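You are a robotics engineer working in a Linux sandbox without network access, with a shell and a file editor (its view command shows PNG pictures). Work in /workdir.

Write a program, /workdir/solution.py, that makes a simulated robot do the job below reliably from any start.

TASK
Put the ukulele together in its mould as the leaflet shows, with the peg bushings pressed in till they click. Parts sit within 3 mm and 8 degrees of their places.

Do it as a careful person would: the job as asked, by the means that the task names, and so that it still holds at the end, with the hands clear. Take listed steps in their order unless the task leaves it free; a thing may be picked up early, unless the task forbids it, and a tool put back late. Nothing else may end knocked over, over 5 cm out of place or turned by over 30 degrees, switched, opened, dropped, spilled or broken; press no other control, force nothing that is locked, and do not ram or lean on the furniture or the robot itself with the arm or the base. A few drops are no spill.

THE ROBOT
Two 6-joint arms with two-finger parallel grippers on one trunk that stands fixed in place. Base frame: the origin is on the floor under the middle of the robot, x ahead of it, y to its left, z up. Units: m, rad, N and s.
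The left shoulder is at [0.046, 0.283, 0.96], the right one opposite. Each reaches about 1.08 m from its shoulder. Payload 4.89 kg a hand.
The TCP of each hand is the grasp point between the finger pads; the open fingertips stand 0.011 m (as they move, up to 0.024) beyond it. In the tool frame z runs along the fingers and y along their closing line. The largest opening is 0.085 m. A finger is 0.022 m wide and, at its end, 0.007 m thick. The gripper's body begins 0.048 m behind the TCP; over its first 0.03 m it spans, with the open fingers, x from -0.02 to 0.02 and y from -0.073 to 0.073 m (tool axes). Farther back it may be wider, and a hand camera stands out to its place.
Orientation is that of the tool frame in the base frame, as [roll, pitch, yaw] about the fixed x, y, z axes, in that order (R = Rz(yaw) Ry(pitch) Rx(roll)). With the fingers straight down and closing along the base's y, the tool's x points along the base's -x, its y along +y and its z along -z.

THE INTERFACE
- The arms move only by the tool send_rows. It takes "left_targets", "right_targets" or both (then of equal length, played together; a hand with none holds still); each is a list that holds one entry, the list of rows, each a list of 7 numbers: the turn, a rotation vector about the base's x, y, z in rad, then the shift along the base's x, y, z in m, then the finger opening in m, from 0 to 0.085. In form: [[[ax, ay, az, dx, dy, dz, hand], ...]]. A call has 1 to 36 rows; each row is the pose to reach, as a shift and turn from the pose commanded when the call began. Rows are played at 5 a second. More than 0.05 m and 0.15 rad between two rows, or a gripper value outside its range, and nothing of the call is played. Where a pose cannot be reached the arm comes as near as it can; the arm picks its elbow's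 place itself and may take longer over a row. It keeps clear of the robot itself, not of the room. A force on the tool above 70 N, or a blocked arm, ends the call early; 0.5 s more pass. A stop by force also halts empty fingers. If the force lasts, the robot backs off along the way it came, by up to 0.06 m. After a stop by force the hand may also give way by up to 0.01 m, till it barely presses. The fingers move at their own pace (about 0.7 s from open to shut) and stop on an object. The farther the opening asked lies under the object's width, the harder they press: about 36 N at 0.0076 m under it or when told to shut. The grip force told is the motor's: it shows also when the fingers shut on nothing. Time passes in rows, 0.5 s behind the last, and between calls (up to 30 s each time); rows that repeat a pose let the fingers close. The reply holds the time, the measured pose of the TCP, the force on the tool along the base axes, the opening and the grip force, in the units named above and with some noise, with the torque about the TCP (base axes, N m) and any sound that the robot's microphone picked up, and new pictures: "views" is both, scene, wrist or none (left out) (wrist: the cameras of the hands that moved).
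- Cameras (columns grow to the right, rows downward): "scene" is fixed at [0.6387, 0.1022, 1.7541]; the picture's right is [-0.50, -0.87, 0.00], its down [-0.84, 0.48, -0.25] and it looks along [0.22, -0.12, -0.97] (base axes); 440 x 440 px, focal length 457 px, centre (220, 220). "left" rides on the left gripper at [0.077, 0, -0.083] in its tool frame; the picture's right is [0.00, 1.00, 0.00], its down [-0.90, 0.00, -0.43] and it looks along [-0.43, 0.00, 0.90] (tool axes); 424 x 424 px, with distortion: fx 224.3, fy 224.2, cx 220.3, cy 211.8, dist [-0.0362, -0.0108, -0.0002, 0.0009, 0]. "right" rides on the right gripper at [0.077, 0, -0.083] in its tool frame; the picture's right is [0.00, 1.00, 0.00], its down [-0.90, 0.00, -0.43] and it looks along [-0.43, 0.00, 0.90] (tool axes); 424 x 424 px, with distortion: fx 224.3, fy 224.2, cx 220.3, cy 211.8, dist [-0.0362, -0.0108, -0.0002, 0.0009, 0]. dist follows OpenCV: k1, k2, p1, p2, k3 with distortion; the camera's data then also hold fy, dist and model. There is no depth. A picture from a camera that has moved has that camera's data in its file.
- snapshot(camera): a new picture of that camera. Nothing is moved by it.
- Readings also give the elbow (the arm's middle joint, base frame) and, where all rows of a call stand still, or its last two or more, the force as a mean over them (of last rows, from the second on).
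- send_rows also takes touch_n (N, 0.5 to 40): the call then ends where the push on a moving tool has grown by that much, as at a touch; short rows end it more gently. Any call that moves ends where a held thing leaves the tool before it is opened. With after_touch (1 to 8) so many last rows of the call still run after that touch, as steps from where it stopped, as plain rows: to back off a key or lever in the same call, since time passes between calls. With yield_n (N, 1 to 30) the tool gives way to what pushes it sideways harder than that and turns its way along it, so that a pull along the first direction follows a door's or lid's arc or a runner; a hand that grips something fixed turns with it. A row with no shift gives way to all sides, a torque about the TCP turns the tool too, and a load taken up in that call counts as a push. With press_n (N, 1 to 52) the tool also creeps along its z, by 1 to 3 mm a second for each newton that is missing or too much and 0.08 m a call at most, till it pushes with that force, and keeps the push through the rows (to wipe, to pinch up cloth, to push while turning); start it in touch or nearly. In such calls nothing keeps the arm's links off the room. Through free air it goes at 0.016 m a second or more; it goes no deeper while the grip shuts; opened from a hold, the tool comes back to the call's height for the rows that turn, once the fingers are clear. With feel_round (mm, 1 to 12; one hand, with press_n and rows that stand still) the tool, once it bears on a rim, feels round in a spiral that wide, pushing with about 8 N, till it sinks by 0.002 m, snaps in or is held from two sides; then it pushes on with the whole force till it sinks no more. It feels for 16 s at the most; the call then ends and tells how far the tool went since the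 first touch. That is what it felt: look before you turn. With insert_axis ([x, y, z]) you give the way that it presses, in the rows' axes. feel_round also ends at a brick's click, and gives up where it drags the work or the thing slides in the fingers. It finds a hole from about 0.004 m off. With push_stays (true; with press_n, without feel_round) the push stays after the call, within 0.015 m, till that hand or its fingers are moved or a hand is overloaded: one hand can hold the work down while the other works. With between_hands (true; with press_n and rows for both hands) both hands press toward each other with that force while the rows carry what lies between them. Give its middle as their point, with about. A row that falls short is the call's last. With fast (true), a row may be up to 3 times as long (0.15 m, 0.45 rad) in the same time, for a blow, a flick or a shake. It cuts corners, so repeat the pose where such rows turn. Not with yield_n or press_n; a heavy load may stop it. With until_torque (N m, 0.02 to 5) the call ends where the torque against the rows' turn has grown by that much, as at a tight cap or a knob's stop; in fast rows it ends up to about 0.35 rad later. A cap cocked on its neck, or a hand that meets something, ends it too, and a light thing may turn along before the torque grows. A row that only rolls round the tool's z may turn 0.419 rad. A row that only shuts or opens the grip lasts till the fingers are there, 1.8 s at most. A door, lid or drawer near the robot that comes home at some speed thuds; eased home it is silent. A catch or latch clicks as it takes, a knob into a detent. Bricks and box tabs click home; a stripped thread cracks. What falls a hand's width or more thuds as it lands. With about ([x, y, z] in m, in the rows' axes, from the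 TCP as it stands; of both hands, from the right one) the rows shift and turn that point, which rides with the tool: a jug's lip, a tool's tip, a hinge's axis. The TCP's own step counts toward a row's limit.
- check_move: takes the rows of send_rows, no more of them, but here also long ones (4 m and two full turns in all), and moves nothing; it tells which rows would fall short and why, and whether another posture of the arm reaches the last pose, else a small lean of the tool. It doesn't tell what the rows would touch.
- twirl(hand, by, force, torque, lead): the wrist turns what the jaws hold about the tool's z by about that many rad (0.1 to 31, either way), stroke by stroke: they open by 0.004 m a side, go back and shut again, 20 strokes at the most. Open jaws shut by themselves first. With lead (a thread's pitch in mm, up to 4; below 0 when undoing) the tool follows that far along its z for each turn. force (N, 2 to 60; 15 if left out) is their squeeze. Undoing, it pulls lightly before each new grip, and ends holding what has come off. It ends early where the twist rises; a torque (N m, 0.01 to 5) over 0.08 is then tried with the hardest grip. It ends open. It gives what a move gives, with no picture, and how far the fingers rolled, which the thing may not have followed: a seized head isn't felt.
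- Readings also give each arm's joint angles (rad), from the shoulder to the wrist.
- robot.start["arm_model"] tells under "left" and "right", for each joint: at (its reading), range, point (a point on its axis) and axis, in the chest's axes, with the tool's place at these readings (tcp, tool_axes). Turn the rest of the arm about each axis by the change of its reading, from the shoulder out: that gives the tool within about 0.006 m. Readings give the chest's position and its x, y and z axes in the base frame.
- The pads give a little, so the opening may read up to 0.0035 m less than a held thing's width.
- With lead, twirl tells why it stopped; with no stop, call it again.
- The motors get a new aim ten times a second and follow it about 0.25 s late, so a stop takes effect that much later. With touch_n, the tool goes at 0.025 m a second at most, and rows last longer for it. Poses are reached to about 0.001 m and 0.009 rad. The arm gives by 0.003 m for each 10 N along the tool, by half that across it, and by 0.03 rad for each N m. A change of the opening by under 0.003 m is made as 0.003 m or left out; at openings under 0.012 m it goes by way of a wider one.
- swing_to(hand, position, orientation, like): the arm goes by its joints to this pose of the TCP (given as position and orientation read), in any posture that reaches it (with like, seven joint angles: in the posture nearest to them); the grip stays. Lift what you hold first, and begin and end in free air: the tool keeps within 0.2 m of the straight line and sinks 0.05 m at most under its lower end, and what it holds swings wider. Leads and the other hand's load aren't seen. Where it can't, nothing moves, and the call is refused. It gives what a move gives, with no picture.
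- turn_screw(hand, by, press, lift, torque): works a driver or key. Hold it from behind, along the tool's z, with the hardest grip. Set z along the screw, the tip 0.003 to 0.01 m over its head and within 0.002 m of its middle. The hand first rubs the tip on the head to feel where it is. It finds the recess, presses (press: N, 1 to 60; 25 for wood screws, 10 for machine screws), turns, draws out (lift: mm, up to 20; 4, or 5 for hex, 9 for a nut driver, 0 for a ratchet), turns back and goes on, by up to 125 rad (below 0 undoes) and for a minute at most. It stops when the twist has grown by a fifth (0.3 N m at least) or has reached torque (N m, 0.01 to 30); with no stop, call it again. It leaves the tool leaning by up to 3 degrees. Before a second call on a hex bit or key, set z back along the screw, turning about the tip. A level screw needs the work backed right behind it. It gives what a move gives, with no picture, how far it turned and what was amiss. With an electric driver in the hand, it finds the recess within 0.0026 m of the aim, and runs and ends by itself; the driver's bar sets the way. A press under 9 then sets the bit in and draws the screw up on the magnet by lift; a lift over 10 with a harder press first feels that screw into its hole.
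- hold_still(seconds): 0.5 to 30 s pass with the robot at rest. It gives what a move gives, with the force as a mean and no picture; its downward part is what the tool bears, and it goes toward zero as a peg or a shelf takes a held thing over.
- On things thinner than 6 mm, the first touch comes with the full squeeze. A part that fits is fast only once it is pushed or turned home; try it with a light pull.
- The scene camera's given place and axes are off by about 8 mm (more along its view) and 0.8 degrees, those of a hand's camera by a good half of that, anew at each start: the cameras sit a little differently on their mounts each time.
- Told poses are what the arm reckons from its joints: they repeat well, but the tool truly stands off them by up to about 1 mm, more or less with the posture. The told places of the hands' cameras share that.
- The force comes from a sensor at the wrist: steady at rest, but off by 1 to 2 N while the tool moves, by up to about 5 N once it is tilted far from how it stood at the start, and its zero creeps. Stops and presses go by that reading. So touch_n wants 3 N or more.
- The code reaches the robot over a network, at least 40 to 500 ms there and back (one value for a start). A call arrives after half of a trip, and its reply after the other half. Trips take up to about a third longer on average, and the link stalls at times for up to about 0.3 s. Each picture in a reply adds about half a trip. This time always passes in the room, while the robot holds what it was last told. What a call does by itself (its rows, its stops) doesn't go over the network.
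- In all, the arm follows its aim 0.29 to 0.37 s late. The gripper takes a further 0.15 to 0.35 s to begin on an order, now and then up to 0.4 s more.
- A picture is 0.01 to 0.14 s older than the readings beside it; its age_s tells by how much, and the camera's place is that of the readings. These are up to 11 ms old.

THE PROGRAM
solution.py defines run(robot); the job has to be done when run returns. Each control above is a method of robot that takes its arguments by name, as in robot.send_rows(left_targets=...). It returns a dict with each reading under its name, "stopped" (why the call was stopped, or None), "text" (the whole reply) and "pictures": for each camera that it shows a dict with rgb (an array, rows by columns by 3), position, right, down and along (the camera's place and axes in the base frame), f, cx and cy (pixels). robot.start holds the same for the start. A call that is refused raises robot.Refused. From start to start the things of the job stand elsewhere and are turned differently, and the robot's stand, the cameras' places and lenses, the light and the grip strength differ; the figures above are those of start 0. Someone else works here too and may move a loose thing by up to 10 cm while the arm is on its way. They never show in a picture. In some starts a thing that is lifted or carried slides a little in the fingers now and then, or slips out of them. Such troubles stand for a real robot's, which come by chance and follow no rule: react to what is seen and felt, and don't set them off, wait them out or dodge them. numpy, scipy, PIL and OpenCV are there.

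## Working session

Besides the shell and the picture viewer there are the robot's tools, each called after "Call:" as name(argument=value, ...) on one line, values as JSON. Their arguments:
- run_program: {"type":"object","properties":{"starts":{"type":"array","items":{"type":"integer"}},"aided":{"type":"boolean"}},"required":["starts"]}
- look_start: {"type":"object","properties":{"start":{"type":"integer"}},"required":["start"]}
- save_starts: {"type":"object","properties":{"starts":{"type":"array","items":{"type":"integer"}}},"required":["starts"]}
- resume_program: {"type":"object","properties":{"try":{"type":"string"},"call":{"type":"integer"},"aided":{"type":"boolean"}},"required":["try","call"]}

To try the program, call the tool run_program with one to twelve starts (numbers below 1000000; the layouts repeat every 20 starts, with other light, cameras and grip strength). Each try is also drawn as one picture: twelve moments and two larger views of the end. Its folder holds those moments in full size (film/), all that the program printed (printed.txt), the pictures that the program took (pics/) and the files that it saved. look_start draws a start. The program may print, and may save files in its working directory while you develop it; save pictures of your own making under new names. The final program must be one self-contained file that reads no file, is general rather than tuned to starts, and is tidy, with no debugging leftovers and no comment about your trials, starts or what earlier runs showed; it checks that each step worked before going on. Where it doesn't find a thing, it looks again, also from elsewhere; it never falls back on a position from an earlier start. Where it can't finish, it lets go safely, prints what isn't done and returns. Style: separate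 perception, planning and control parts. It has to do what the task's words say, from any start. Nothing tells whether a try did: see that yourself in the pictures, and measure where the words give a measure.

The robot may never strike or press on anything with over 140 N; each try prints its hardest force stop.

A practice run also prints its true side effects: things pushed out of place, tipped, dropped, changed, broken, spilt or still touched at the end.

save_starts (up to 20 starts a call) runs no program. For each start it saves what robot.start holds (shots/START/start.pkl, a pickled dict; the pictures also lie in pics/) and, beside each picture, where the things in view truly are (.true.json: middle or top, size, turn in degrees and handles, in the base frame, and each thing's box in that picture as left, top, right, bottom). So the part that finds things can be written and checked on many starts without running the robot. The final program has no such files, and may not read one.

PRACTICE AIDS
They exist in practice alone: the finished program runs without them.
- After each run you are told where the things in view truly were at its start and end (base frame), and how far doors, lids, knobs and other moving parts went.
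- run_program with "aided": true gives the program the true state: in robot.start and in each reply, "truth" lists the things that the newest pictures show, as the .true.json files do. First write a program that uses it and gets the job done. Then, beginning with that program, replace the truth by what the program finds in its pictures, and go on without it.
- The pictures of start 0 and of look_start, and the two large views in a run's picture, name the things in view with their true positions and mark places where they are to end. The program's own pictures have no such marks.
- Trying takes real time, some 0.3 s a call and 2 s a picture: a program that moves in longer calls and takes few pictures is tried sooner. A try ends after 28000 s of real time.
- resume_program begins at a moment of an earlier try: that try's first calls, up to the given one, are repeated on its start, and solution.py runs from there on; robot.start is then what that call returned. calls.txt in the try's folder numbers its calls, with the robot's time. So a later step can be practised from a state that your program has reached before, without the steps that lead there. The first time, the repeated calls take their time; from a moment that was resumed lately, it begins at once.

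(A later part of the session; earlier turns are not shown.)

View /workdir/v/r.png

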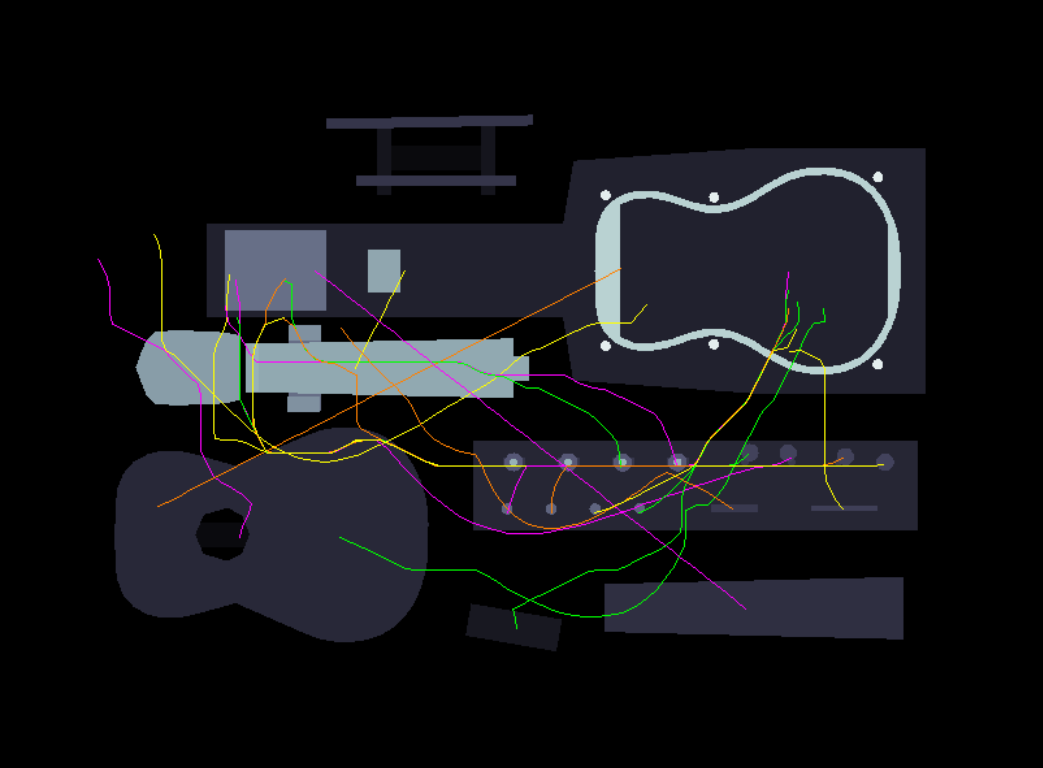

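```bash
cd /workdir/dev; wc -c src/*; cat src/t_job.py
```

```text
  3125 src/a_base.py
  7330 src/c_edges.py
  2405 src/d_hand.py
 16403 src/e_kit.py
  7588 src/f_picture.py
  7551 src/g_search.py
 14027 src/h_bench.py
  5196 src/i_astray.py
  4923 src/m_kinematics.py
  5271 src/n_relief.py
 13940 src/o_grips.py
  6257 src/p_braces.py
  7814 src/s_arm.py
 23718 src/t_job.py
125548 total


@dataclass
class Hold:
    """A part in a hand; 'up' is the direction, in the tool's frame, in which it was lifted."""
    arm: Arm
    thing: Thing
    grip: Grip
    up: np.ndarray

    @property
    def pose(self):
        return self.arm.pose @ self.grip.tool.inv

    @property
    def bulk(self):
        return self.arm.bulk(self.grip.tool.inv(part_cloud(self.thing.kind)))

    def keys(self, step):
        return self.grip.tool.inv(np.c_[np.array(step.keys) * MM, np.zeros(len(step.keys))])


HOVER = 2.5
PATIENCE = 8
STRADDLE = 7.5 * MM
SURVEY = {"left": [(-280, -190), (-290, 10), (-190, 85), (-80, 85), (30, 0), (-70, -200)],
          "right": [(190, -190), (175, 10), (55, -10), (50, -215)]}


class Job:
    """The assembly, step by step."""

    def __init__(self, robot):
        self.robot = robot
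        self.arms = {side: Arm(robot, side) for side in ("left", "right")}
        self.models = {side: arm.model for side, arm in self.arms.items()}
        self.bench = self.working = self.hold = None

    # ---- getting about

    def relief(self):
        return self.bench.relief(without=self.hold and self.hold.thing)

    def airspace(self):
        """What a hand has to clear in flight; things that are not of the kit count as 6 cm high."""
        return Relief(self.bench.floor + 0.06, self.bench.pieces())

    def hover(self, arm, pose):
        """Flies the empty hand to the pose, or as near to it as is clear and in reach."""
        arm.fly(arm.model.in_reach(clear_of(self.relief(), pose, arm.bulk(), 0.011)), self.airspace())

    def approach(self, arm, pose):
        """Brings the empty hand to a pose near by, over everything if it has to turn."""
        if abs(arm.model.posture(pose)[5] - arm.model.posture(arm.aim)[5]) > 0.15:
            self.hover(arm, pose)
        arm.sidle(pose)

    def carry(self, target):
        """Takes the held part to where the tool has this pose, slowly and low over the bench."""
        arm, thing, bench = self.hold.arm, self.hold.thing, self.bench
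        relief = Relief(bench.floor, bench.pieces(without=thing) + [bench.mould(piece) for piece in bench.CLUTTER])
        path = np.array([arm.aim.p, target.p]) if thing.kind.stand else even_path(bench, relief, arm.aim.p, target.p)
        arm.move(low_route(arm.model, relief, arm.aim, target, path, self.hold.bulk))

    def park(self, arm):
        spot_below = np.r_[arm.model.base[:2] + (0.55, 0), self.bench.floor + 0.04]
        arm.fly(vantage(arm.model, spot_below, 0.3), self.airspace())

    def use(self, side):
        """Clears the bench for this arm."""
        if self.working not in (None, side):
            self.park(self.arms[self.working])
        self.working = side
        return self.arms[side]

    # ---- looking

    def view(self, side, point, distance):
        arm = self.use(side)
        self.hover(arm, vantage(arm.model, point, distance))
        return arm.look()

    def overview(self, side, shift=0):
        """Pictures of this arm's half of the bench."""
        return [self.view(side, self.bench.mould(np.array([u + shift, v + shift, 25]) * MM), 0.23) for u, v in SURVEY[side]]

    def locate_mould(self):
        """The mould as the scene camera has it. If it doesn't show, the hands draw back for another look."""
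        scene = self.robot.start["pictures"]["scene"]
        for _ in range(3):
            mould, fit = find_mould(Picture(scene, told_pose(scene)))
            if fit.match > 0.3:
                return mould
            for arm in self.arms.values():
                arm.go(arm.aim.shifted((-0.05, 0.06 * np.sign(arm.model.base[1]), 0.02)))
            scene = self.robot.snapshot(camera="scene")["pictures"]["scene"]
        raise Trouble("the mould is not to be seen")

    def survey(self):
        """Finds the mould, calibrates both hand cameras on it, and finds the parts."""
        self.bench, pictures = Bench(self.locate_mould()), []
        for side, arm in self.arms.items():
            views = self.overview(side)
            arm.mount, mould, _ = calibrate(views, self.bench.mould)
            if not pictures:
                self.bench = Bench(mould)
            arm.correct(self.bench.mould.p - mould.p)
            arm.model.floor = self.bench.floor
            for picture in views:
                picture.tool = picture.tool.shifted(arm.offset)
                picture.aim(arm.mount)
            pictures += views
        self.bench.take_stock(pictures)
        if any(map(self.bench.missing, self.bench.SEARCH_ORDER)):
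            self.bench.take_stock(self.overview("right", -35) + self.overview("left", 35))

    def views_round(self, kind, point):
        """Three pictures of the place where a part may lie."""
        side = "left" if point[1] > self.bench.mould.p[1] - 0.075 else "right"
        self.use(side).asked = WIDEST
        point = np.r_[point[:2], self.bench.relief().height(point, 10) + 0.005]
        return [self.view(side, point + 0.04 * heading(angle * DEG), 0.155 + kind.radius / 2) for angle in (70, 190, 310)]

    def look_for(self, kind, seat, point, pictures):
        """Finds a missing part: in the pictures of a point if it is there, else anywhere on the bench."""
        found = [rediscover(pictures, kind, self.bench, point, seat, 0.11)] if pictures else [(0, None)]
        if found[0][0] < 0.78:
            wide = self.overview(self.working, 15) + self.overview(other_side(self.working), 15)
            for pose in sightings(wide, kind, self.bench, *self.bench.area, 4):
                point = pose(kind.middle)
                found.append(rediscover(self.views_round(kind, point), kind, self.bench, point, seat, 0.035))
                if found[-1][0] > 0.78:
                    break
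        score, thing = max(found, key=lambda entry: entry[0])
        if score < 0.58:
            raise Trouble(f"no {kind.name} is to be found")
        self.bench.add(thing)
        return thing

    def look_closely(self, arm, thing, tool):
        """Measures a loose thing once more, from behind the pose that is to take it."""
        pictures = []
        if thing.kind.is_long:
            self.hover(arm, looking(thing.middle, 0.09 + thing.kind.radius, tool.R))
            pictures.append(arm.look())
        elif thing.astray:
            pictures.append(self.view(arm.side, thing.middle, 0.13))
        self.hover(arm, stepped_back(tool, 0.015))
        pose = relocate(thing, pictures + [arm.look()], self.bench)
        if pose is None:
            raise Trouble(f"the {thing.kind.name} has moved")
        thing.pose = pose

    def sight(self):
        """Measures how the part sits in the fingers. Returns the picture, with the part hidden."""
        arm, kind, grip = self.hold.arm, self.hold.thing.kind, self.hold.grip
        picture = arm.look()
        pose = measure_held(picture, kind, self.hold.pose, grip.point, arm.pose.R @ self.hold.up)
        if pose is None:
            raise Trouble(f"the {kind.name} is not in the fingers")
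        self.hold.grip = Grip(grip.pinch, pose.inv @ arm.pose)
        picture.hide(pose, kind.pieces)
        return picture

    def find_seat(self, pictures, step, host, place, thing):
        """The pose that a part should take, as these pictures have it; 'place' is that pose in its host."""
        point = host.pose(place.p)
        for picture in pictures:
            cover(picture, [other for other in self.bench.things if other not in (host, thing)], point[2] + step.sunk * MM)
        shape = step.landmarks or (host.kind.shape if host.kind is MOULD else host.kind.shape.on_any_ground)
        return measure_host(pictures, shape, host.pose, point) @ place

    def seated_pose(self, picture, step, host, thing):
        """The pose in which a picture shows the part in its seat; None if it doesn't."""
        kind, around, picture = step.kind, picture.twin(), picture.twin()
        around.hide(host.pose @ step.seat, kind.pieces)
        seat = self.find_seat([around], step, host, step.seat, thing)
        cover(picture, [other for other in self.bench.things if other is not thing], seat(kind.corners)[:, 2].max())
        pose = measure_seated(picture, step, seat)
        if pose is None or np.linalg.norm(pose(kind.corners) - seat(kind.corners), axis=1).max() > 2.5 * MM:
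            return None
        return pose

    # ---- taking a part and setting it down

    def pinch(self, arm, thing, grip, pose):
        """Closes the fingers on the thing, which is at this pose."""
        arm.fingers(0)
        if not grip.width - min(3.5 * MM, grip.width / 2) < arm.opening < grip.width + 2.5 * MM:
            raise Trouble(f"the fingers missed the {thing.kind.name}")
        self.hold = Hold(arm, thing, Grip(grip.pinch, pinched(grip, pose.inv @ arm.pose)), way_out(arm.pose) @ arm.pose.R)
        arm.holds = True

    def take(self, arm, thing, grip):
        """Takes a loose thing from above."""
        arm.asked = grip.opening
        self.look_closely(arm, thing, thing.pose @ grip.tool)
        tool = thing.pose @ grip.tool
        arm.sidle(clear_of(self.relief(), tool, arm.bulk(), 5 * MM))
        if arm.feel(tool.p - arm.aim.p, force=4):
            if arm.pose.p[2] > tool.p[2] + (1.5 + thing.astray) * MM:
                raise Trouble(f"the fingers met something at the {thing.kind.name}")
            arm.go(arm.aim.shifted(Z * 0.7 * MM))
        elif thing.kind.pocket and not thing.astray:
            arm.settle(tool, grip.tool.inv(grip.point)[None], 0.25 * MM, along=tool.R[:, 1])
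        self.pinch(arm, thing, grip, thing.pose)

    def release(self):
        hold, self.hold = self.hold, None
        hold.thing.pose = hold.arm.held_at @ hold.grip.tool.inv
        hold.arm.loosen()

    def set_down(self, tool):
        """Carries the held part to where the tool has this pose, lowers it till it bears, and lets go."""
        arm = self.hold.arm
        self.carry(clear_of(self.relief(), tool, self.hold.bulk, 6 * MM))
        arm.feel(Z * (tool.p[2] - arm.aim.p[2] - 3 * MM), force=2.5, pace=0.002)
        self.release()

    def rise(self, arm):
        """Lifts the open hand off what it has set down."""
        arm.go(arm.model.in_reach(arm.aim.shifted(way_out(arm.aim) * 0.02), 0.3), 0.008)

    def let_go(self, planner):
        """Sets down what is held, where it came from if that is in reach, and lifts the hand clear."""
        arm = self.hold.arm if self.hold else self.arms[self.working]
        try:
            if arm.holds:
                grip = self.hold.grip
                stops = [stop for stop in (self.hold.thing.pose, *planner.stops) if planner.setting(arm.side, grip, stop) < np.inf]
                self.set_down(stops[0] @ grip.tool if stops else arm.aim.shifted(-Z * self.relief().clearance(arm.aim(self.hold.bulk))))
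        except Trouble as trouble:
            print(f"{planner.kind.name}: {trouble}")
        if self.hold:
            self.release()
        elif not arm.asked:
            arm.loosen()
        self.rise(arm)

    def ferry(self, arm, brace, plan):
        """Takes a brace aslant and sets it down on the free bench."""
        arm.asked, way = plan.opening, way_out(plan.tool) * 0.016
        self.approach(arm, plan.tool.shifted(way))
        if arm.feel(-way):
            arm.go(arm.aim.shifted(Z * 0.7 * MM))
        arm.fingers(0)
        if not 4 * MM < arm.opening < 14 * MM:
            raise Trouble(f"the fingers missed the {brace.kind.name}")
        self.hold, arm.holds = Hold(arm, brace, Grip(brace.kind.pinches[0], brace.pose.inv @ arm.pose), -Z), True
        self.set_down(plan.landing.shifted(-Z * 3 * MM))
        arm.fingers(0.022)

    def shove(self, arm, brace, poses):
        """Pushes a brace along from behind."""
        self.approach(arm, poses[0].shifted(Z * 0.012))
        arm.feel(-Z * 0.012)
        arm.play(poses[1:], touch_n=12)
        brace.pose = brace.pose.shifted((arm.pose.p - poses[0].p) * (1, 1, 0))

    def bring_near(self, brace):
        """Brings a brace that lies too far off for a square grip nearer to the free bench."""
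        arm = self.use("left")
        for has_looked in (False, True):
            ferry = plan_ferry(self.bench, arm.model, brace)
            shove = None if ferry else plan_shove(self.bench, arm.model, brace)
            if not ferry and not shove:
                raise Trouble(f"the {brace.kind.name} is out of reach")
            arm.asked = ferry.opening if ferry else 0.0
            if not has_looked:
                self.look_closely(arm, brace, ferry.tool if ferry else shove[0])
        if ferry:
            self.ferry(arm, brace, ferry)
        else:
            self.shove(arm, brace, shove)

    def restage(self, thing, planner):
        """Brings a part that can't go to its seat as it lies into a better pose."""
        if thing.kind in BRACES and self.bench.mould.inv(thing.middle)[1] > -0.02:
            self.bring_near(thing)
        elif plan := planner.detour():
            self.take(self.use(plan.side), thing, plan.grip)
            self.set_down(plan.goal @ self.hold.grip.tool)
        else:
            raise Trouble(f"there is no way to take the {thing.kind.name}")
        self.rise(self.arms[self.working])

    def hand_over(self, plan):
        """Passes the held part to the other hand."""
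        giver, taker, thing = self.hold.arm, self.arms[plan.side], self.hold.thing
        self.carry(plan.meeting @ self.hold.grip.tool)
        self.sight()
        pose = self.hold.pose
        tool = pose @ plan.grip.tool
        near = backed(tool, 0.05)
        if pose.apart(plan.meeting)[1] > 8 * DEG or not taker.model.reaches(tool, near):
            raise Trouble(f"the {thing.kind.name} has turned in the fingers")
        taker.asked = plan.grip.opening + RELEASE_GAP
        taker.fly(self.aside(taker, near), self.airspace())
        try:
            taker.move(straight(taker.aim, near, 0.03) + straight(near, tool, 0.008))
            self.pinch(taker, thing, plan.grip, pose)
        except Trouble:
            self.withdraw(taker)
            raise
        self.working = plan.side
        self.withdraw(giver)
        taker.fingers(0)

    @staticmethod
    def aside(arm, pose):
        """A pose above this one and toward the arm's own side."""
        return arm.model.in_reach(pose.shifted((0, 0.13 * np.sign(arm.model.base[1]), 0.07)))

    def withdraw(self, arm):
        """Takes a hand away from a part that the other one holds."""
        arm.fingers(0.02)
        away = backed(arm.aim, 0.05)
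        arm.move(straight(arm.aim, away, 0.015) + straight(away, self.aside(arm, away), 0.03))
        self.park(arm)

    # ---- putting it in

    def lower(self, step, seat, width):
        """Lowers the held part from over its seat. Returns whether it went in."""
        arm, grip = self.hold.arm, self.hold.grip
        tool = seat @ grip.tool
        depth = max(step.drop * MM, overlap(tool, (grip.width, grip.slack), self.relief())) if step.drop else -1.5 * MM

        def passing(x, z):
            return tool.shifted((seat.R[:, 0] * x + Z * z) * MM)

        def is_in():
            return (self.hold.pose.p - seat.p)[2] < (depth if step.drop else step.early * MM) + 1.5 * MM

        over = passing(step.lead_in[0][0] if step.lead_in else 0, step.entry + HOVER)
        arm.sidle(over)
        arm.settle(over, self.hold.keys(step), step.play * MM)
        for x, z in step.lead_in:
            if arm.feel(passing(x, z).p - over.p, force=3, pace=0.002):
                return False
            over = passing(x, z)
        arm.feel(Z * (tool.p[2] + depth - over.p[2]), force=3 if step.drop else 4, pace=0.002)
        if not is_in() and step.nudge:
            arm.push(step.nudge, 8)
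            if step.kind is PEG and self.hold.thing.astray:
                self.twist_in(is_in)
            if not is_in():
                arm.feel_round(width)
                arm.push(step.nudge, 5)
            arm.ease_off()
        return is_in()

    def twist_in(self, is_in):
        """Turns a peg to and fro on its slot, till it drops in."""
        arm, axis = self.hold.arm, Pose(self.hold.pose.p)
        local = axis.inv @ arm.aim
        for angle in np.array([1, 2, 1, 0, -1, -2, -3, -4, -2, 0, 2, 3, 4, 2, 0]) * 6 * DEG:
            end = axis @ Pose(R=turn(Z * angle)) @ local
            if not is_in() and arm.model.reaches(end):
                arm.push(4, 5, end)

    def rock_in(self, step, seat):
        """Rocks a brace into its notches. Returns whether it went in."""
        arm, grip = self.hold.arm, self.hold.grip
        far = np.sign(ahead(seat @ grip.tool) @ seat.R[:, 1])
        for roll, side in product(np.array([20, 14, 8]) * DEG, (1, -1)):
            entry, way = ([seat @ pose @ grip.tool for pose in poses] for poses in rocking(step.kind, far, side, roll))
            if arm.model.reaches(*entry, *way, reserve=0.1):
                break
        else:
            raise Trouble(f"the {step.kind.name} cannot be brought to its seat")
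        arm.sidle(entry[0])
        arm.settle(entry[0], self.hold.keys(step), step.play * MM)
        if arm.play(straight(arm.aim, entry[1], 1.2 * MM) + way):
            return False
        arm.feel(Z * ((seat @ grip.tool).p[2] - arm.aim.p[2] - MM), force=8, pace=0.002)
        return (self.hold.pose.p - seat.p)[2] < 2.7 * MM

    def insert(self, step, host, place):
        """Carries the held part over its seat and lowers it in. Returns the seat."""
        arm, thing, relief = self.hold.arm, self.hold.thing, self.relief()
        for attempt in range(4):
            pictures = []
            for back, aside in step.views:
                view = stepped_back(host.pose @ place @ self.hold.grip.tool, (step.entry + HOVER) * MM, back * MM)
                view = view.shifted(view.R[:, 1] * -np.sign(view.R[0, 1]) * aside * MM)
                view = arm.model.in_reach(clear_of(relief, view, self.hold.bulk, 5 * MM), 0.1)
                if attempt or pictures:
                    arm.sidle(view)
                else:
                    self.carry(view)
                pictures.append(self.sight())
            seat = self.find_seat(pictures, step, host, place, thing)
            if self.rock_in(step, seat) if thing.kind in BRACES else self.lower(step, seat, 1 + attempt):
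                return seat
        raise Trouble(f"the {thing.kind.name} does not go in")

    def shake_down(self, arm):
        """Sways a bushing that has caught on the rim of its hole till it drops in under the fingertips."""
        middle = arm.aim
        for offset in (0, 1, -1, 0, 1.5, -1.5, 0.5, -0.5):
            arm.fingers(STRADDLE)
            if arm.opening < STRADDLE + 2.5 * MM:
                arm.go(middle)
                return
            start = middle.shifted(ahead(middle) * offset * MM)
            arm.move([start.shifted(Z * MM), start])
            arm.fingers(0.017)
            arm.move([start.shifted(start.R[:, 1] * y * MM) for y in (1, 2, 3, 3.5, 3.5, 1, -1, -2, -3, -3.5, -3.5, 0)])
        raise Trouble("the bushing does not drop into its hole")

    def press_home(self, arm, seat):
        """Presses on a bushing's flange, a fingertip to each side of the post, till it clicks or stands flush."""
        over, heights = arm.aim, []
        for force in (34, 40, 46):
            arm.feel(-Z * 0.008, pace=0.002)
            heights.append(arm.pose(hand_cloud(round(STRADDLE / MM))[0])[:, 2].min() - seat(BUSHING.corners)[:, 2].max())
            clicked = heights[-1] < heights[0] - 1.3 * MM
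            if not clicked:
                clicked = "snap" in arm.push(force, 9)
                arm.ease_off()
            arm.fingers(0.014)
            arm.go(over, 0.004)
            if clicked:
                return
            arm.fingers(STRADDLE)
        if heights[-1] > 0:
            raise Trouble("the bushing did not click")

    def inspect(self, arm, step, host, thing):
        """Looks whether the part sits in its seat."""
        relief, kind = self.relief(), step.kind
        above = clear_of(relief, arm.aim, arm.bulk(), 0.012)
        if kind.is_long:
            arm.go(above, 0.015)
            picture = self.view(arm.side, thing.middle, 0.09 + kind.radius)
        else:
            arm.sidle(clear_of(relief, stepped_back(above, 0), arm.bulk(), 0.012))
            picture = arm.look()
        pose = self.seated_pose(picture, step, host, thing)
        if pose is None:
            raise Trouble(f"the {kind.name} does not show in its place")
        thing.pose = pose

    def fit(self, step, thing, host, plan):
        """Takes a part, puts it in and checks that it sits."""
        if plan.fetch:
            self.take(self.use(other_side(plan.side)), thing, plan.fetch)
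            self.hand_over(plan)
        else:
            self.take(self.use(plan.side), thing, plan.grip)
        arm = self.hold.arm
        seat = self.insert(step, host, host.pose.inv @ plan.goal)
        self.release()
        thing.pose = seat
        if step.kind is BUSHING:
            self.shake_down(arm)
            self.press_home(arm, seat)
        thing.seated = True
        self.inspect(arm, step, host, thing)

    # ---- a whole step

    def look_again(self, step, host, thing):
        """Finds a part anew, be it in its seat or anywhere else."""
        kind, seat = step.kind, host.pose @ step.seat
        self.bench.things.remove(thing)
        pictures = self.views_round(kind, thing.middle)
        if np.linalg.norm(thing.middle - seat(kind.middle)) < 0.05 and (thing.seated or kind is not BUSHING):
            poses = list(filter(None, (self.seated_pose(picture, step, host, thing) for picture in pictures)))
            if len(poses) > 1:
                self.bench.things.append(Thing(kind, poses[0].toward(poses[1], 0.5), seated=True))
                return self.bench.things[-1]
        return self.look_for(kind, seat, thing.middle, pictures)

    def next_part(self, step, host):
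        """A loose part for the step. One that has not been seen yet is looked for."""
        for thing in self.bench.of_kind(step.kind, False):
            return thing
        self.bench.album = []
        return self.look_for(step.kind, host.pose @ step.seat, None, [])

    def do(self, step):
        """Seats one part. Whenever something goes wrong, it lets go, looks again and starts afresh."""
        host, mishaps = self.bench.of_kind(step.host, True)[0], 0
        thing = self.next_part(step, host)
        self.bench.blot(thing)
        for _ in range(20):
            planner = Planner(self.bench, self.models, thing, step, host.pose)
            try:
                if plan := planner.direct(thing.pose):
                    return self.fit(step, thing, host, plan)
                self.restage(thing, planner)
            except Trouble as trouble:
                print(f"{step.kind.name}: {trouble}")
                self.let_go(planner)
                mishaps += 1
            thing = self.look_again(step, host, thing)
            if thing.seated:
                return
            if mishaps == PATIENCE:
                break
        raise Trouble(f"the {step.kind.name} could not be put in")

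    def stand_clear(self):
        if self.bench and self.working:
            self.park(self.arms[self.working])


def run(robot):
    job, steps = Job(robot), leaflet()
    try:
        job.survey()
        while steps:
            job.do(steps[0])
            steps.pop(0)
    except Trouble as trouble:
        print(f"Stopped: {trouble}. Not put in: {', '.join(step.kind.name for step in steps)}.")
    try:
        job.stand_clear()
    except Trouble as trouble:
        print(f"The hand is not clear: {trouble}.")
```

```bash
cd /workdir/dev; cat src/s_arm.py; cat rec.py; cat x3.py; cat build.sh
```

```text
# ======================================================================================
# Control
# ======================================================================================

class Trouble(Exception):
    """A step did not go as planned."""


class Arm:
    """One arm with its gripper and camera. If it 'holds' a part, 'held_at' is the pose at which it last had it."""

    def __init__(self, robot, side):
        self.robot, self.side = robot, side
        self.offset = np.zeros(3)
        self.model = Kinematics(robot.start, side)
        self.read(robot.start)
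        self.mount = self.told_mount = self.pose.inv @ told_pose(robot.start["pictures"][side])
        self.aim, self.asked = self.pose, min(self.opening, WIDEST)
        self.holds, self.held_at, self.free_moves = False, self.pose, 0
        self.dice = np.random.default_rng(0)

    def correct(self, offset):
        """Adds the offset to all readings, so that both arms agree on where things are."""
        self.offset = self.offset + offset
        self.pose, self.aim = self.pose.shifted(offset), self.aim.shifted(offset)

    def read(self, reply):
        R = Rotation.from_euler("xyz", reply[f"{self.side}_orientation"]).as_matrix()
        self.pose = Pose(reply[f"{self.side}_position"] + self.offset, R)
        self.opening = reply[f"{self.side}_gripper_width"]
        self.force = np.array(reply[f"{self.side}_force"])
        self.reply = reply

    def play(self, poses, **options):
        """Sends the poses as rows. Returns why the arm stopped early, or None."""
        for first in range(0, len(poses), 36):
            part = poses[first:first + 36]
            rows = [[*map(float, turn_vector(pose.R @ self.aim.R.T)), *map(float, pose.p - self.aim.p),
                     float(self.asked)] for pose in part]
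            try:
                self.read(self.robot.send_rows(**{f"{self.side}_targets": [rows]}, **options))
            except self.robot.Refused as refusal:
                raise Trouble(f"a move was refused: {refusal}") from refusal
            stopped = self.reply["stopped"]
            if not stopped and "out of reach" in self.reply["text"] and self.pose.apart(part[-1])[0] > 3 * MM:
                stopped = "the arm fell short"
            if stopped and "row's line" in stopped:
                way = unit(part[-1].p - self.aim.p)
                self.aim = self.aim.shifted(way * (way @ (self.pose.p - self.aim.p)))
            else:
                self.aim = self.pose if stopped or "press_n" in options else part[-1]
            if stopped or "press_n" in options:
                self.free_moves = 0
            is_parted = "left the tool" in (stopped or "")
            if is_parted or self.opening > 1.2 * MM:
                self.held_at = self.pose
            if self.holds and (is_parted or self.opening < 1.2 * MM):
                self.holds = False
                raise Trouble("the part slipped out of the fingers")
            if is_parted:
                nearest = np.argmin([np.dot(self.pose.apart(pose), (1, 0.3)) for pose in part])
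                return self.play(poses[first + nearest:], **options)
            if stopped:
                return stopped
        return None

    def move(self, poses, rest=1):
        """Moves through free air. Where the arm comes to rest shows what it truly aims at."""
        stopped = self.play(poses + poses[-1:] * rest)
        if stopped:
            raise Trouble(stopped)
        distance, angle = self.aim.apart(self.pose)
        self.free_moves = 1 if distance > 1.3 * MM or angle > 0.7 * DEG else min(self.free_moves + 1, 8)
        self.aim = self.aim.toward(self.pose, 1 / self.free_moves)

    def go(self, target, pace=0.03):
        self.move(straight(self.aim, target, pace))

    def sidle(self, target):
        """Goes to a pose near by: up, across and down."""
        level = max(self.aim.p[2], target.p[2])
        first, last = self.aim.at_height(level), target.at_height(level)
        rise = straight(self.aim, first, 0.008) + [first] if level > self.aim.p[2] + MM else []
        sink = [last] + straight(last, target, 0.012) if level > target.p[2] + 3 * MM else [target]
        self.move(rise + straight(first, last, 0.02) + sink)

    def bulk(self, load=()):
        """Points on the hand, as wide as it is and as it will be, and on what it holds."""
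        openings = {round(self.opening / MM), round(max(self.asked, self.opening * bool(len(load))) / MM)}
        return np.concatenate([*(part for opening in openings for part in hand_cloud(opening)),
                               np.reshape(load, (-1, 3))])

    def fly(self, target, relief):
        """Takes the empty hand to the target, well over everything."""
        self.move(high_route(self.model, relief, self.aim, target, self.bulk()))

    def settle(self, target, keys, play, along=None):
        """Brings the keys, points in the tool frame, within play of their places, seen from above.

        The motors stop anywhere within half a millimetre of their aim, so the arm steps aside
        and back till it stops well. With 'along', only the miss in that direction counts.
        """
        counted = np.diag([1.0, 1, 0]) if along is None else np.outer(along, along)
        for attempt in range(8):
            misses = (self.pose(keys) - target(keys)) @ counted
            allowed = play * (1 + attempt / 8)
            if np.linalg.norm(misses, axis=1).max() < allowed:
                return
            if np.linalg.norm(misses - misses.mean(0), axis=1).max() > 0.55 * allowed:
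                spin = -np.sign(self.model.posture(target)[5]) * self.dice.uniform(0.015, 0.03)
                self.move([Pose(target.p, turn(Z * spin) @ target.R), target], rest=0)
            else:
                aim = Pose(target(keys).mean(0) - self.pose.R @ keys.mean(0), self.aim.R)
                aside = heading(self.dice.uniform(0, 2 * np.pi)) if along is None else along * self.dice.choice((-1, 1))
                self.move([aim.shifted(aside * self.dice.uniform(1.5, 2.5) * MM), aim], rest=0)

    def feel(self, step, force=3.0, pace=0.004):
        """Moves by step till the tool meets something. Returns whether it did."""
        stopped = self.play(straight(self.aim, self.aim.shifted(step), pace), touch_n=force)
        if stopped and "as much as was asked" not in stopped:
            raise Trouble(stopped)
        return bool(stopped)

    def push(self, force, rows, end=None):
        """Presses straight down for so many rows, and meanwhile turns to the end pose. Returns what was heard."""
        end = (end or self.aim).at_height(self.aim.p[2])
        self.play([self.aim.toward(end, (k + 1) / rows) for k in range(rows)], press_n=force, insert_axis=[0, 0, -1])
        self.aim = end.at_height(self.pose.p[2])
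        return self.reply.get("heard") or ""

    def ease_off(self):
        """Takes back a push, which leaves the arm aiming deeper than it stands."""
        self.push(1, 9)

    def feel_round(self, width_mm, force=8.0):
        """Searches for a hole from where the tool bears on its rim."""
        self.play([self.aim] * 2, press_n=force, feel_round=width_mm, insert_axis=[0, 0, -1])

    def fingers(self, opening):
        self.asked, self.holds = float(np.clip(opening, 0, WIDEST)), self.holds and not opening
        self.play([self.aim] * 2)

    def loosen(self):
        """Opens the fingers just enough to let go."""
        self.fingers(max(self.opening + RELEASE_GAP, 0.012))

    def look(self):
        shot = self.robot.snapshot(camera=self.side)["pictures"][self.side]
        self.pose = told_pose(shot).shifted(self.offset) @ self.told_mount.inv
        picture = Picture(shot, None, self.pose, self.opening)
        picture.aim(self.mount)
        return picture


# ---- dev: recorder, state, overlays
import pickle, time, traceback, os, sys
from PIL import Image, ImageDraw
np.set_printoptions(suppress=True, linewidth=200, precision=2)
class Recorder:
    def __init__(self, robot, base=0):
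        self.robot, self.start, self.Refused, self.log, self.base, self.t = robot, robot.start, robot.Refused, [], base, 0
    def __getattr__(self, name):
        def call(**kw):
            reply = getattr(self.robot, name)(**kw)
            self.log.append((name, kw, reply)); self.t = reply.get('t', self.t)
            extra = [l for l in reply['text'].split('\n') if not l.startswith(('t:', 'left', 'right', 'chest')) and l.strip()]
            extra = [l for l in extra if 'as much as was asked' not in l and 'picture' not in l.lower()]
            if extra and name != 'snapshot': say('   !', ' '.join(extra)[:300])
            return reply
        return call
    @property
    def n(self): return self.base + len(self.log)
    def save(self):
        pickle.dump((self.start, self.log), open('log.pkl', 'wb'))
OUT = []; ROBOT = [None]
def say(*a):
    line = ' '.join(str(x) for x in a); OUT.append(line); open('trace.txt', 'a').write(line + '\n')
KINDS = {k.name: k for k in Bench.SEARCH_ORDER + [MOULD, NECK.stand]}
KINDS['riser'], KINDS['riser2'] = SOUNDBOARD.stand, FRETBOARD.stand
def pack(o):
    if isinstance(o, Kind): return ('#kind', 'riser2' if o is FRETBOARD.stand else o.name)
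    if isinstance(o, Picture): return ('#album', {k: pack(v) for k, v in o.__dict__.items() if k not in ('log', 'rgb')}, o.rgb.astype(np.uint8))
    if isinstance(o, Recorder): return ('#robot',)
    if type(o).__name__ in ('Pose', 'Arm', 'Kinematics', 'Bench', 'Thing', 'Job'):
        return ('#obj', type(o).__name__, {k: pack(v) for k, v in o.__dict__.items() if k not in ('reply', 'hold')})
    if isinstance(o, dict): return {pack(k): pack(v) for k, v in o.items()}
    if isinstance(o, list): return [pack(v) for v in o]
    return o
def unpack(o, robot):
    if isinstance(o, tuple) and o and isinstance(o[0], str) and o[0].startswith('#'):
        if o[0] == '#kind': return KINDS[o[1]]
        if o[0] == '#robot': return robot
        if o[0] == '#album':
            x = object.__new__(Picture); x.__dict__.update(unpack(o[1], robot)); x.rgb = np.float32(o[2]); x.log = np.log(cv2.GaussianBlur(x.rgb, (0, 0), 0.6) + 12); return x
        x = object.__new__(globals()[o[1]]); x.hold = None; x.free_moves = 0; x.holds = x.astray = False
        x.__dict__.update({k: unpack(v, robot) for k, v in o[2].items()})
        if o[1] == 'Bench' and not hasattr(x, 'homes'):
            old = x.things; x.__init__(x.mould); x.things = []
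            for t in old: x.add(t) if not t.seated else x.things.append(t)
        if o[1] == 'Job':
            x.models = {s: a.model for s, a in x.arms.items()}
            for m in x.models.values(): m.floor = x.bench.floor
        return x
    if isinstance(o, dict): return {unpack(k, robot): unpack(v, robot) for k, v in o.items()}
    if isinstance(o, list): return [unpack(v, robot) for v in o]
    return o
FITS = []
def overlay_image(pic, shape, pose, size=330):
    placed = pic.camera.inv @ pose; e = shape(placed.inv.p); al = pic.pixels(placed(e.point))
    al = al[np.all((al > 0) & (al < 424), 1)]
    e = e.only(pic.shows(pic.pixels(placed(e.point)))); at = np.zeros((0, 2)); ok = []
    if len(e.point):
        at, n = pic.normals(e, placed); off, w = pic.find_edges(at, n, e.tint, 1.5); ok = (abs(off) < .8) & (w > .2)
    if not len(al): al = np.array([[0, 0], [423, 423.]])
    c, r = (al.min(0) + al.max(0)) / 2, max(np.ptp(al, axis=0).max() / 2 + 8, 26); s = size / (2 * r)
    M = np.array([[s, 0, size / 2 - s * c[0]], [0, s, size / 2 - s * c[1]]])
    o = cv2.warpAffine(pic.rgb, M, (size, size), flags=cv2.INTER_CUBIC)
    im = Image.fromarray((255 * (np.clip(o, 0, 255) / 255) ** .7).astype(np.uint8)); d = ImageDraw.Draw(im)
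    for p, k in zip(at @ M[:, :2].T + M[:, 2], ok): d.ellipse([p[0] - 1, p[1] - 1, p[0] + 1, p[1] + 1], fill=(0, 255, 255) if k else (255, 0, 255))
    return im
_refit = refit
def refit(shape, pose, pivot, pictures, prior, spans=(4, 2.5, 1.5, 1.5), start=None):
    out, fit = _refit(shape, pose, pivot, pictures, prior, spans, start)
    who = sys._getframe(1).f_code.co_name
    if who.startswith(('measure', 'relocate')):
        say('  ', who, fit.values * 1e3, 'm%.2f a%.2f n%d' % (fit.match, agreement(pictures[-1], shape, out), fit.seen))
        for pic in pictures:
            im = overlay_image(pic, shape, out); ImageDraw.Draw(im).text((2, 2), '%s %.2f' % (who, fit.match), fill='yellow'); FITS.append(im)
    return out, fit
def flush(name):
    if FITS:
        M = Image.new('RGB', (330 * min(len(FITS), 5), 330 * ((len(FITS) + 4) // 5)))
        for k, im in enumerate(FITS): M.paste(im, (330 * (k % 5), 330 * (k // 5)))
        M.save(name + '.png'); FITS.clear()
_feel, _settle, _fingers = Arm.feel, Arm.settle, Arm.fingers
def feel(self, step, force=3.0, pace=0.004):
    p = self.pose; r = _feel(self, step, force, pace)
    say('   feel', force, 'asked %.1f' % (step[2] * 1e3), 'went', (self.pose.p - p.p) * 1e3, r, 'F', self.force, 'w', self.opening, *['h %.2f' % (1e3 * (self.pose(hand_cloud(8)[0])[:, 2].min() - s(BUSHING.corners)[:, 2].max())) for s in ROBOT[1:]]); return r
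def settle(self, target, keys, play, along=None):
    n = self.robot.n; _settle(self, target, keys, play, along)
    say('   settle', self.robot.n - n, ((self.pose(keys) - target(keys)) * 1e3).ravel())
def fingers(self, opening):
    _fingers(self, opening); say('   fingers', round(opening * 1e3, 1), self.opening * 1e3, 'F', self.force)
Arm.feel, Arm.settle, Arm.fingers = feel, settle, fingers
def begin(robot, state=None):
    robot = ROBOT[0] = Recorder(robot)
    if state:
        n, o = pickle.load(open(state, 'rb')); robot.base = n
        return robot, unpack(o, robot)
    job = Job(robot); job.survey()
    say('missing', [k.name for k in Bench.SEARCH_ORDER if job.bench.missing(k)])
    return robot, job
def checkpoint(robot, job, k):
    pickle.dump((robot.n, pack(job)), open('state%02d.pkl' % k, 'wb'))
_round = Arm.feel_round
def feel_round(self, *a, **k):
    p = self.pose; t = self.robot.t; _round(self, *a, **k); say('   round', a, 'went', (self.pose.p - p.p) * 1e3, 'F', self.force, 'dt %.1f' % (self.robot.t - t))
Arm.feel_round = feel_round
_push = Arm.push
def push(self, *a, **k):
    p = self.pose; r = _push(self, *a, **k); say('   push', a[:2], 'went', (self.pose.p - p.p) * 1e3, 'F', self.force, r); return r
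Arm.push = push
_lower = Job.lower
def lower(self, step, seat, width):
    r = _lower(self, step, seat, width); say('   lower', r, seat.inv(self.hold.pose.p) * 1e3); return r
Job.lower = lower

def gd(g, pose):
    T = pose @ g.tool; return '%s %s w%d lean%.0f az%.0f' % ('A' if T.R[2, 0] > 0 else 'B', np.round(g.tool.inv(g.point)[0] * 1e3) if g.cost else np.round(g.pinch.point[:2]), g.pinch.width, np.degrees(np.arccos(-T.R[2, 2])), np.degrees(bearing(T.R[:, 2])))
def pd(t): return '%s %s yaw%.1f up%s' % (t.kind.name, (t.middle * 1e3).round(1), np.degrees(bearing(t.pose.R[:, 1])) - 90, t.pose.R[2].round(2))
_fit = Job.fit
def fit(self, step, thing, host, plan):
    say('  plan', plan.side, pd(thing), '|', gd(plan.fetch or plan.grip, thing.pose), '|', gd(plan.grip, plan.goal), 'call', self.robot.n); _fit(self, step, thing, host, plan)
Job.fit = fit
_ferry, _shove = Job.ferry, Job.shove
def td(T): return 'lean%.0f az%.0f' % (np.degrees(np.arccos(-T.R[2, 2])), np.degrees(bearing(T.R[:, 2])))
def ferry(self, arm, brace, plan):
    say('  ferry', pd(brace), td(plan.tool), 'roll%.0f' % np.degrees(np.arcsin(abs(plan.tool.R[2, 1]))), 'call', self.robot.n); _ferry(self, arm, brace, plan)
def shove(self, arm, brace, poses):
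    say('  shove', pd(brace), td(poses[0]), (poses[-1].p - poses[0].p) * 1e3, 'call', self.robot.n); _shove(self, arm, brace, poses)
Job.ferry, Job.shove = ferry, shove
_sight = Job.sight
def sight(self):
    before = self.hold.pose; kind = self.hold.thing.kind; arm = self.hold.arm
    try: return _sight(self)
    finally:
        after = self.hold.pose; T = [t for t in self.robot.log[-1][2].get('truth', []) if kind.name.split()[-1] in t['name']]
        m0, m1 = before(kind.middle), after(kind.middle); T = sorted(T, key=lambda t: np.linalg.norm(t['centre'] - m0))[:1]
        say('   sight moved', (m1 - m0) * 1e3, np.degrees(turn_vector(after.R @ before.R.T)), *[('truth', np.round((t['centre'] - m1) * 1e3, 1).tolist(), t['tilt'], round(np.degrees(after.tilt))) for t in T])
Job.sight = sight

CASES = []
_look = Arm.look
def look(self):
    p = _look(self); p.call = len(self.robot.log) - 1; return p
Arm.look = look
def frozen(o):
    if isinstance(o, Picture): return ('#pic', getattr(o, 'call', None), pack(o.camera), pack(o.tool), o.opening, np.packbits(o.clear))
    if isinstance(o, Step): return ('#step', o.kind.name, o.place)
    if isinstance(o, list): return [frozen(v) for v in o]
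    if isinstance(o, Shape) or callable(o) and not isinstance(o, Pose): return None
    return pack(o)
def cased(f):
    def g(*a):
        n = len(CASES); args = [frozen(v) for v in a]; r = f(*a); CASES.append((f.__name__, STEP[0], args, pack(r))); return r
    g.__name__ = f.__name__; return g
STEP = [0]
measure_held, measure_host, measure_seated, relocate = map(cased, (measure_held, measure_host, measure_seated, relocate))
_save = Recorder.save
def save(self):
    _save(self); pickle.dump(CASES, open('cases.pkl', 'wb'))
Recorder.save = save
def truth_of(robot, kind, near):
    T = [t for m, _, r in robot.log[-6:] if m == 'snapshot' for t in r.get('truth', []) if kind.name.split()[-1] in t['name'].split()[-1]]
    return [(np.round(np.array(t['centre']) * 1e3).tolist(), t['yaw'], t['tilt']) for t in sorted(T, key=lambda t: np.linalg.norm((t['centre'] - near)[:2]))[:1]]
_rediscover = rediscover
def rediscover(pictures, kind, bench, around, seat, reach):
    t0 = time.process_time(); r = _rediscover(pictures, kind, bench, around, seat, reach); del DEBUG[:]
    say('   found %.2f' % r[0], r[1] and pd(r[1]), r[1] and r[1].astray, 'TRUTH', truth_of(ROBOT[0], kind, r[1].middle if r[1] else around), 'around', around * 1e3, 'cpu %.0f' % (time.process_time() - t0), 'call', ROBOT[0].n)
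    if r[1]:
        im = overlay_image(pictures[0], r[1].shape, r[1].pose); ImageDraw.Draw(im).text((2, 2), 'found %.2f' % r[0], fill='yellow'); FITS.append(im)
    return r
_pinch = Job.pinch
def pinch(self, arm, *a):
    _pinch(self, arm, *a); self.robot.pinched = (self.robot.t, arm.pose.p)
Job.pinch = pinch
_let_go = Job.let_go
def let_go(self, planner):
    t, p = self.robot.__dict__.get('pinched', (0, 0)); arm = self.arms[self.working]
    if self.hold and not self.hold.arm.holds: say('  SLIP', planner.kind.name, 'after %.1f s' % (self.robot.t - t), (arm.held_at.p - p) * 1e3, 'call', self.robot.n)
    return _let_go(self, planner)
Job.let_go = let_go
_detour = Planner.detour
def detour(self):
    t0 = time.process_time(); plan = _detour(self)
    say('  detour', pd(self.thing), plan and (plan.side, gd(plan.grip, self.thing.pose), gd(plan.grip, plan.goal), pd(Thing(self.kind, plan.goal))), 'cpu %.0f' % (time.process_time() - t0)); return plan
Planner.detour = detour
_rock = Job.rock_in
def rock_in(self, step, seat):
    r = _rock(self, step, seat); say('   rock', r, seat.inv(self.hold.pose.p) * 1e3); return r
Job.rock_in = rock_in
_press_home = Job.press_home
def press_home(self, arm, seat):
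    ROBOT[1:] = [seat]
    try: _press_home(self, arm, seat)
    finally: del ROBOT[1:]
Job.press_home = press_home
STATE = None; FIRST = 0; LAST = 20
PATIENCE = 3
_print = print
def print(*a):
    say('PRINT', *a)
def run(robot):
    failed = []
    try:
        robot, job = begin(robot, STATE)
        for k, step in list(enumerate(leaflet()))[FIRST:LAST]:
            checkpoint(robot, job, k); say('STEP', k, step.kind.name, 'call', robot.n, 't', robot.t); STEP[0] = k
            try:
                job.do(step)
            except Exception as e:
                print('TROUBLE', k, e); failed.append(k)
                if not isinstance(e, Trouble): say('CRASH', traceback.format_exc())
                if job.hold or k in (2, 7, 13) or len(failed) > 2: break
            finally:
                flush('fit%02d' % k)
            if robot.t > 1500: break
        job.park(job.arms[job.working])
    except Exception:
        say('CRASH', traceback.format_exc()); _print(traceback.format_exc()[-500:])
    _print('failed', failed)
    robot.save()
#!/bin/bash
# build.sh [experiment.py] : concatenates src into solution.py; an experiment file replaces run()
cd /workdir/dev; if [ -n "$1" ]; then cat src/*.py rec.py "$@"; else cat src/*.py; fi > ../solution.py; python -m py_compile ../solution.py && rm -rf ../__pycache__; wc -l ../solution.py
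```

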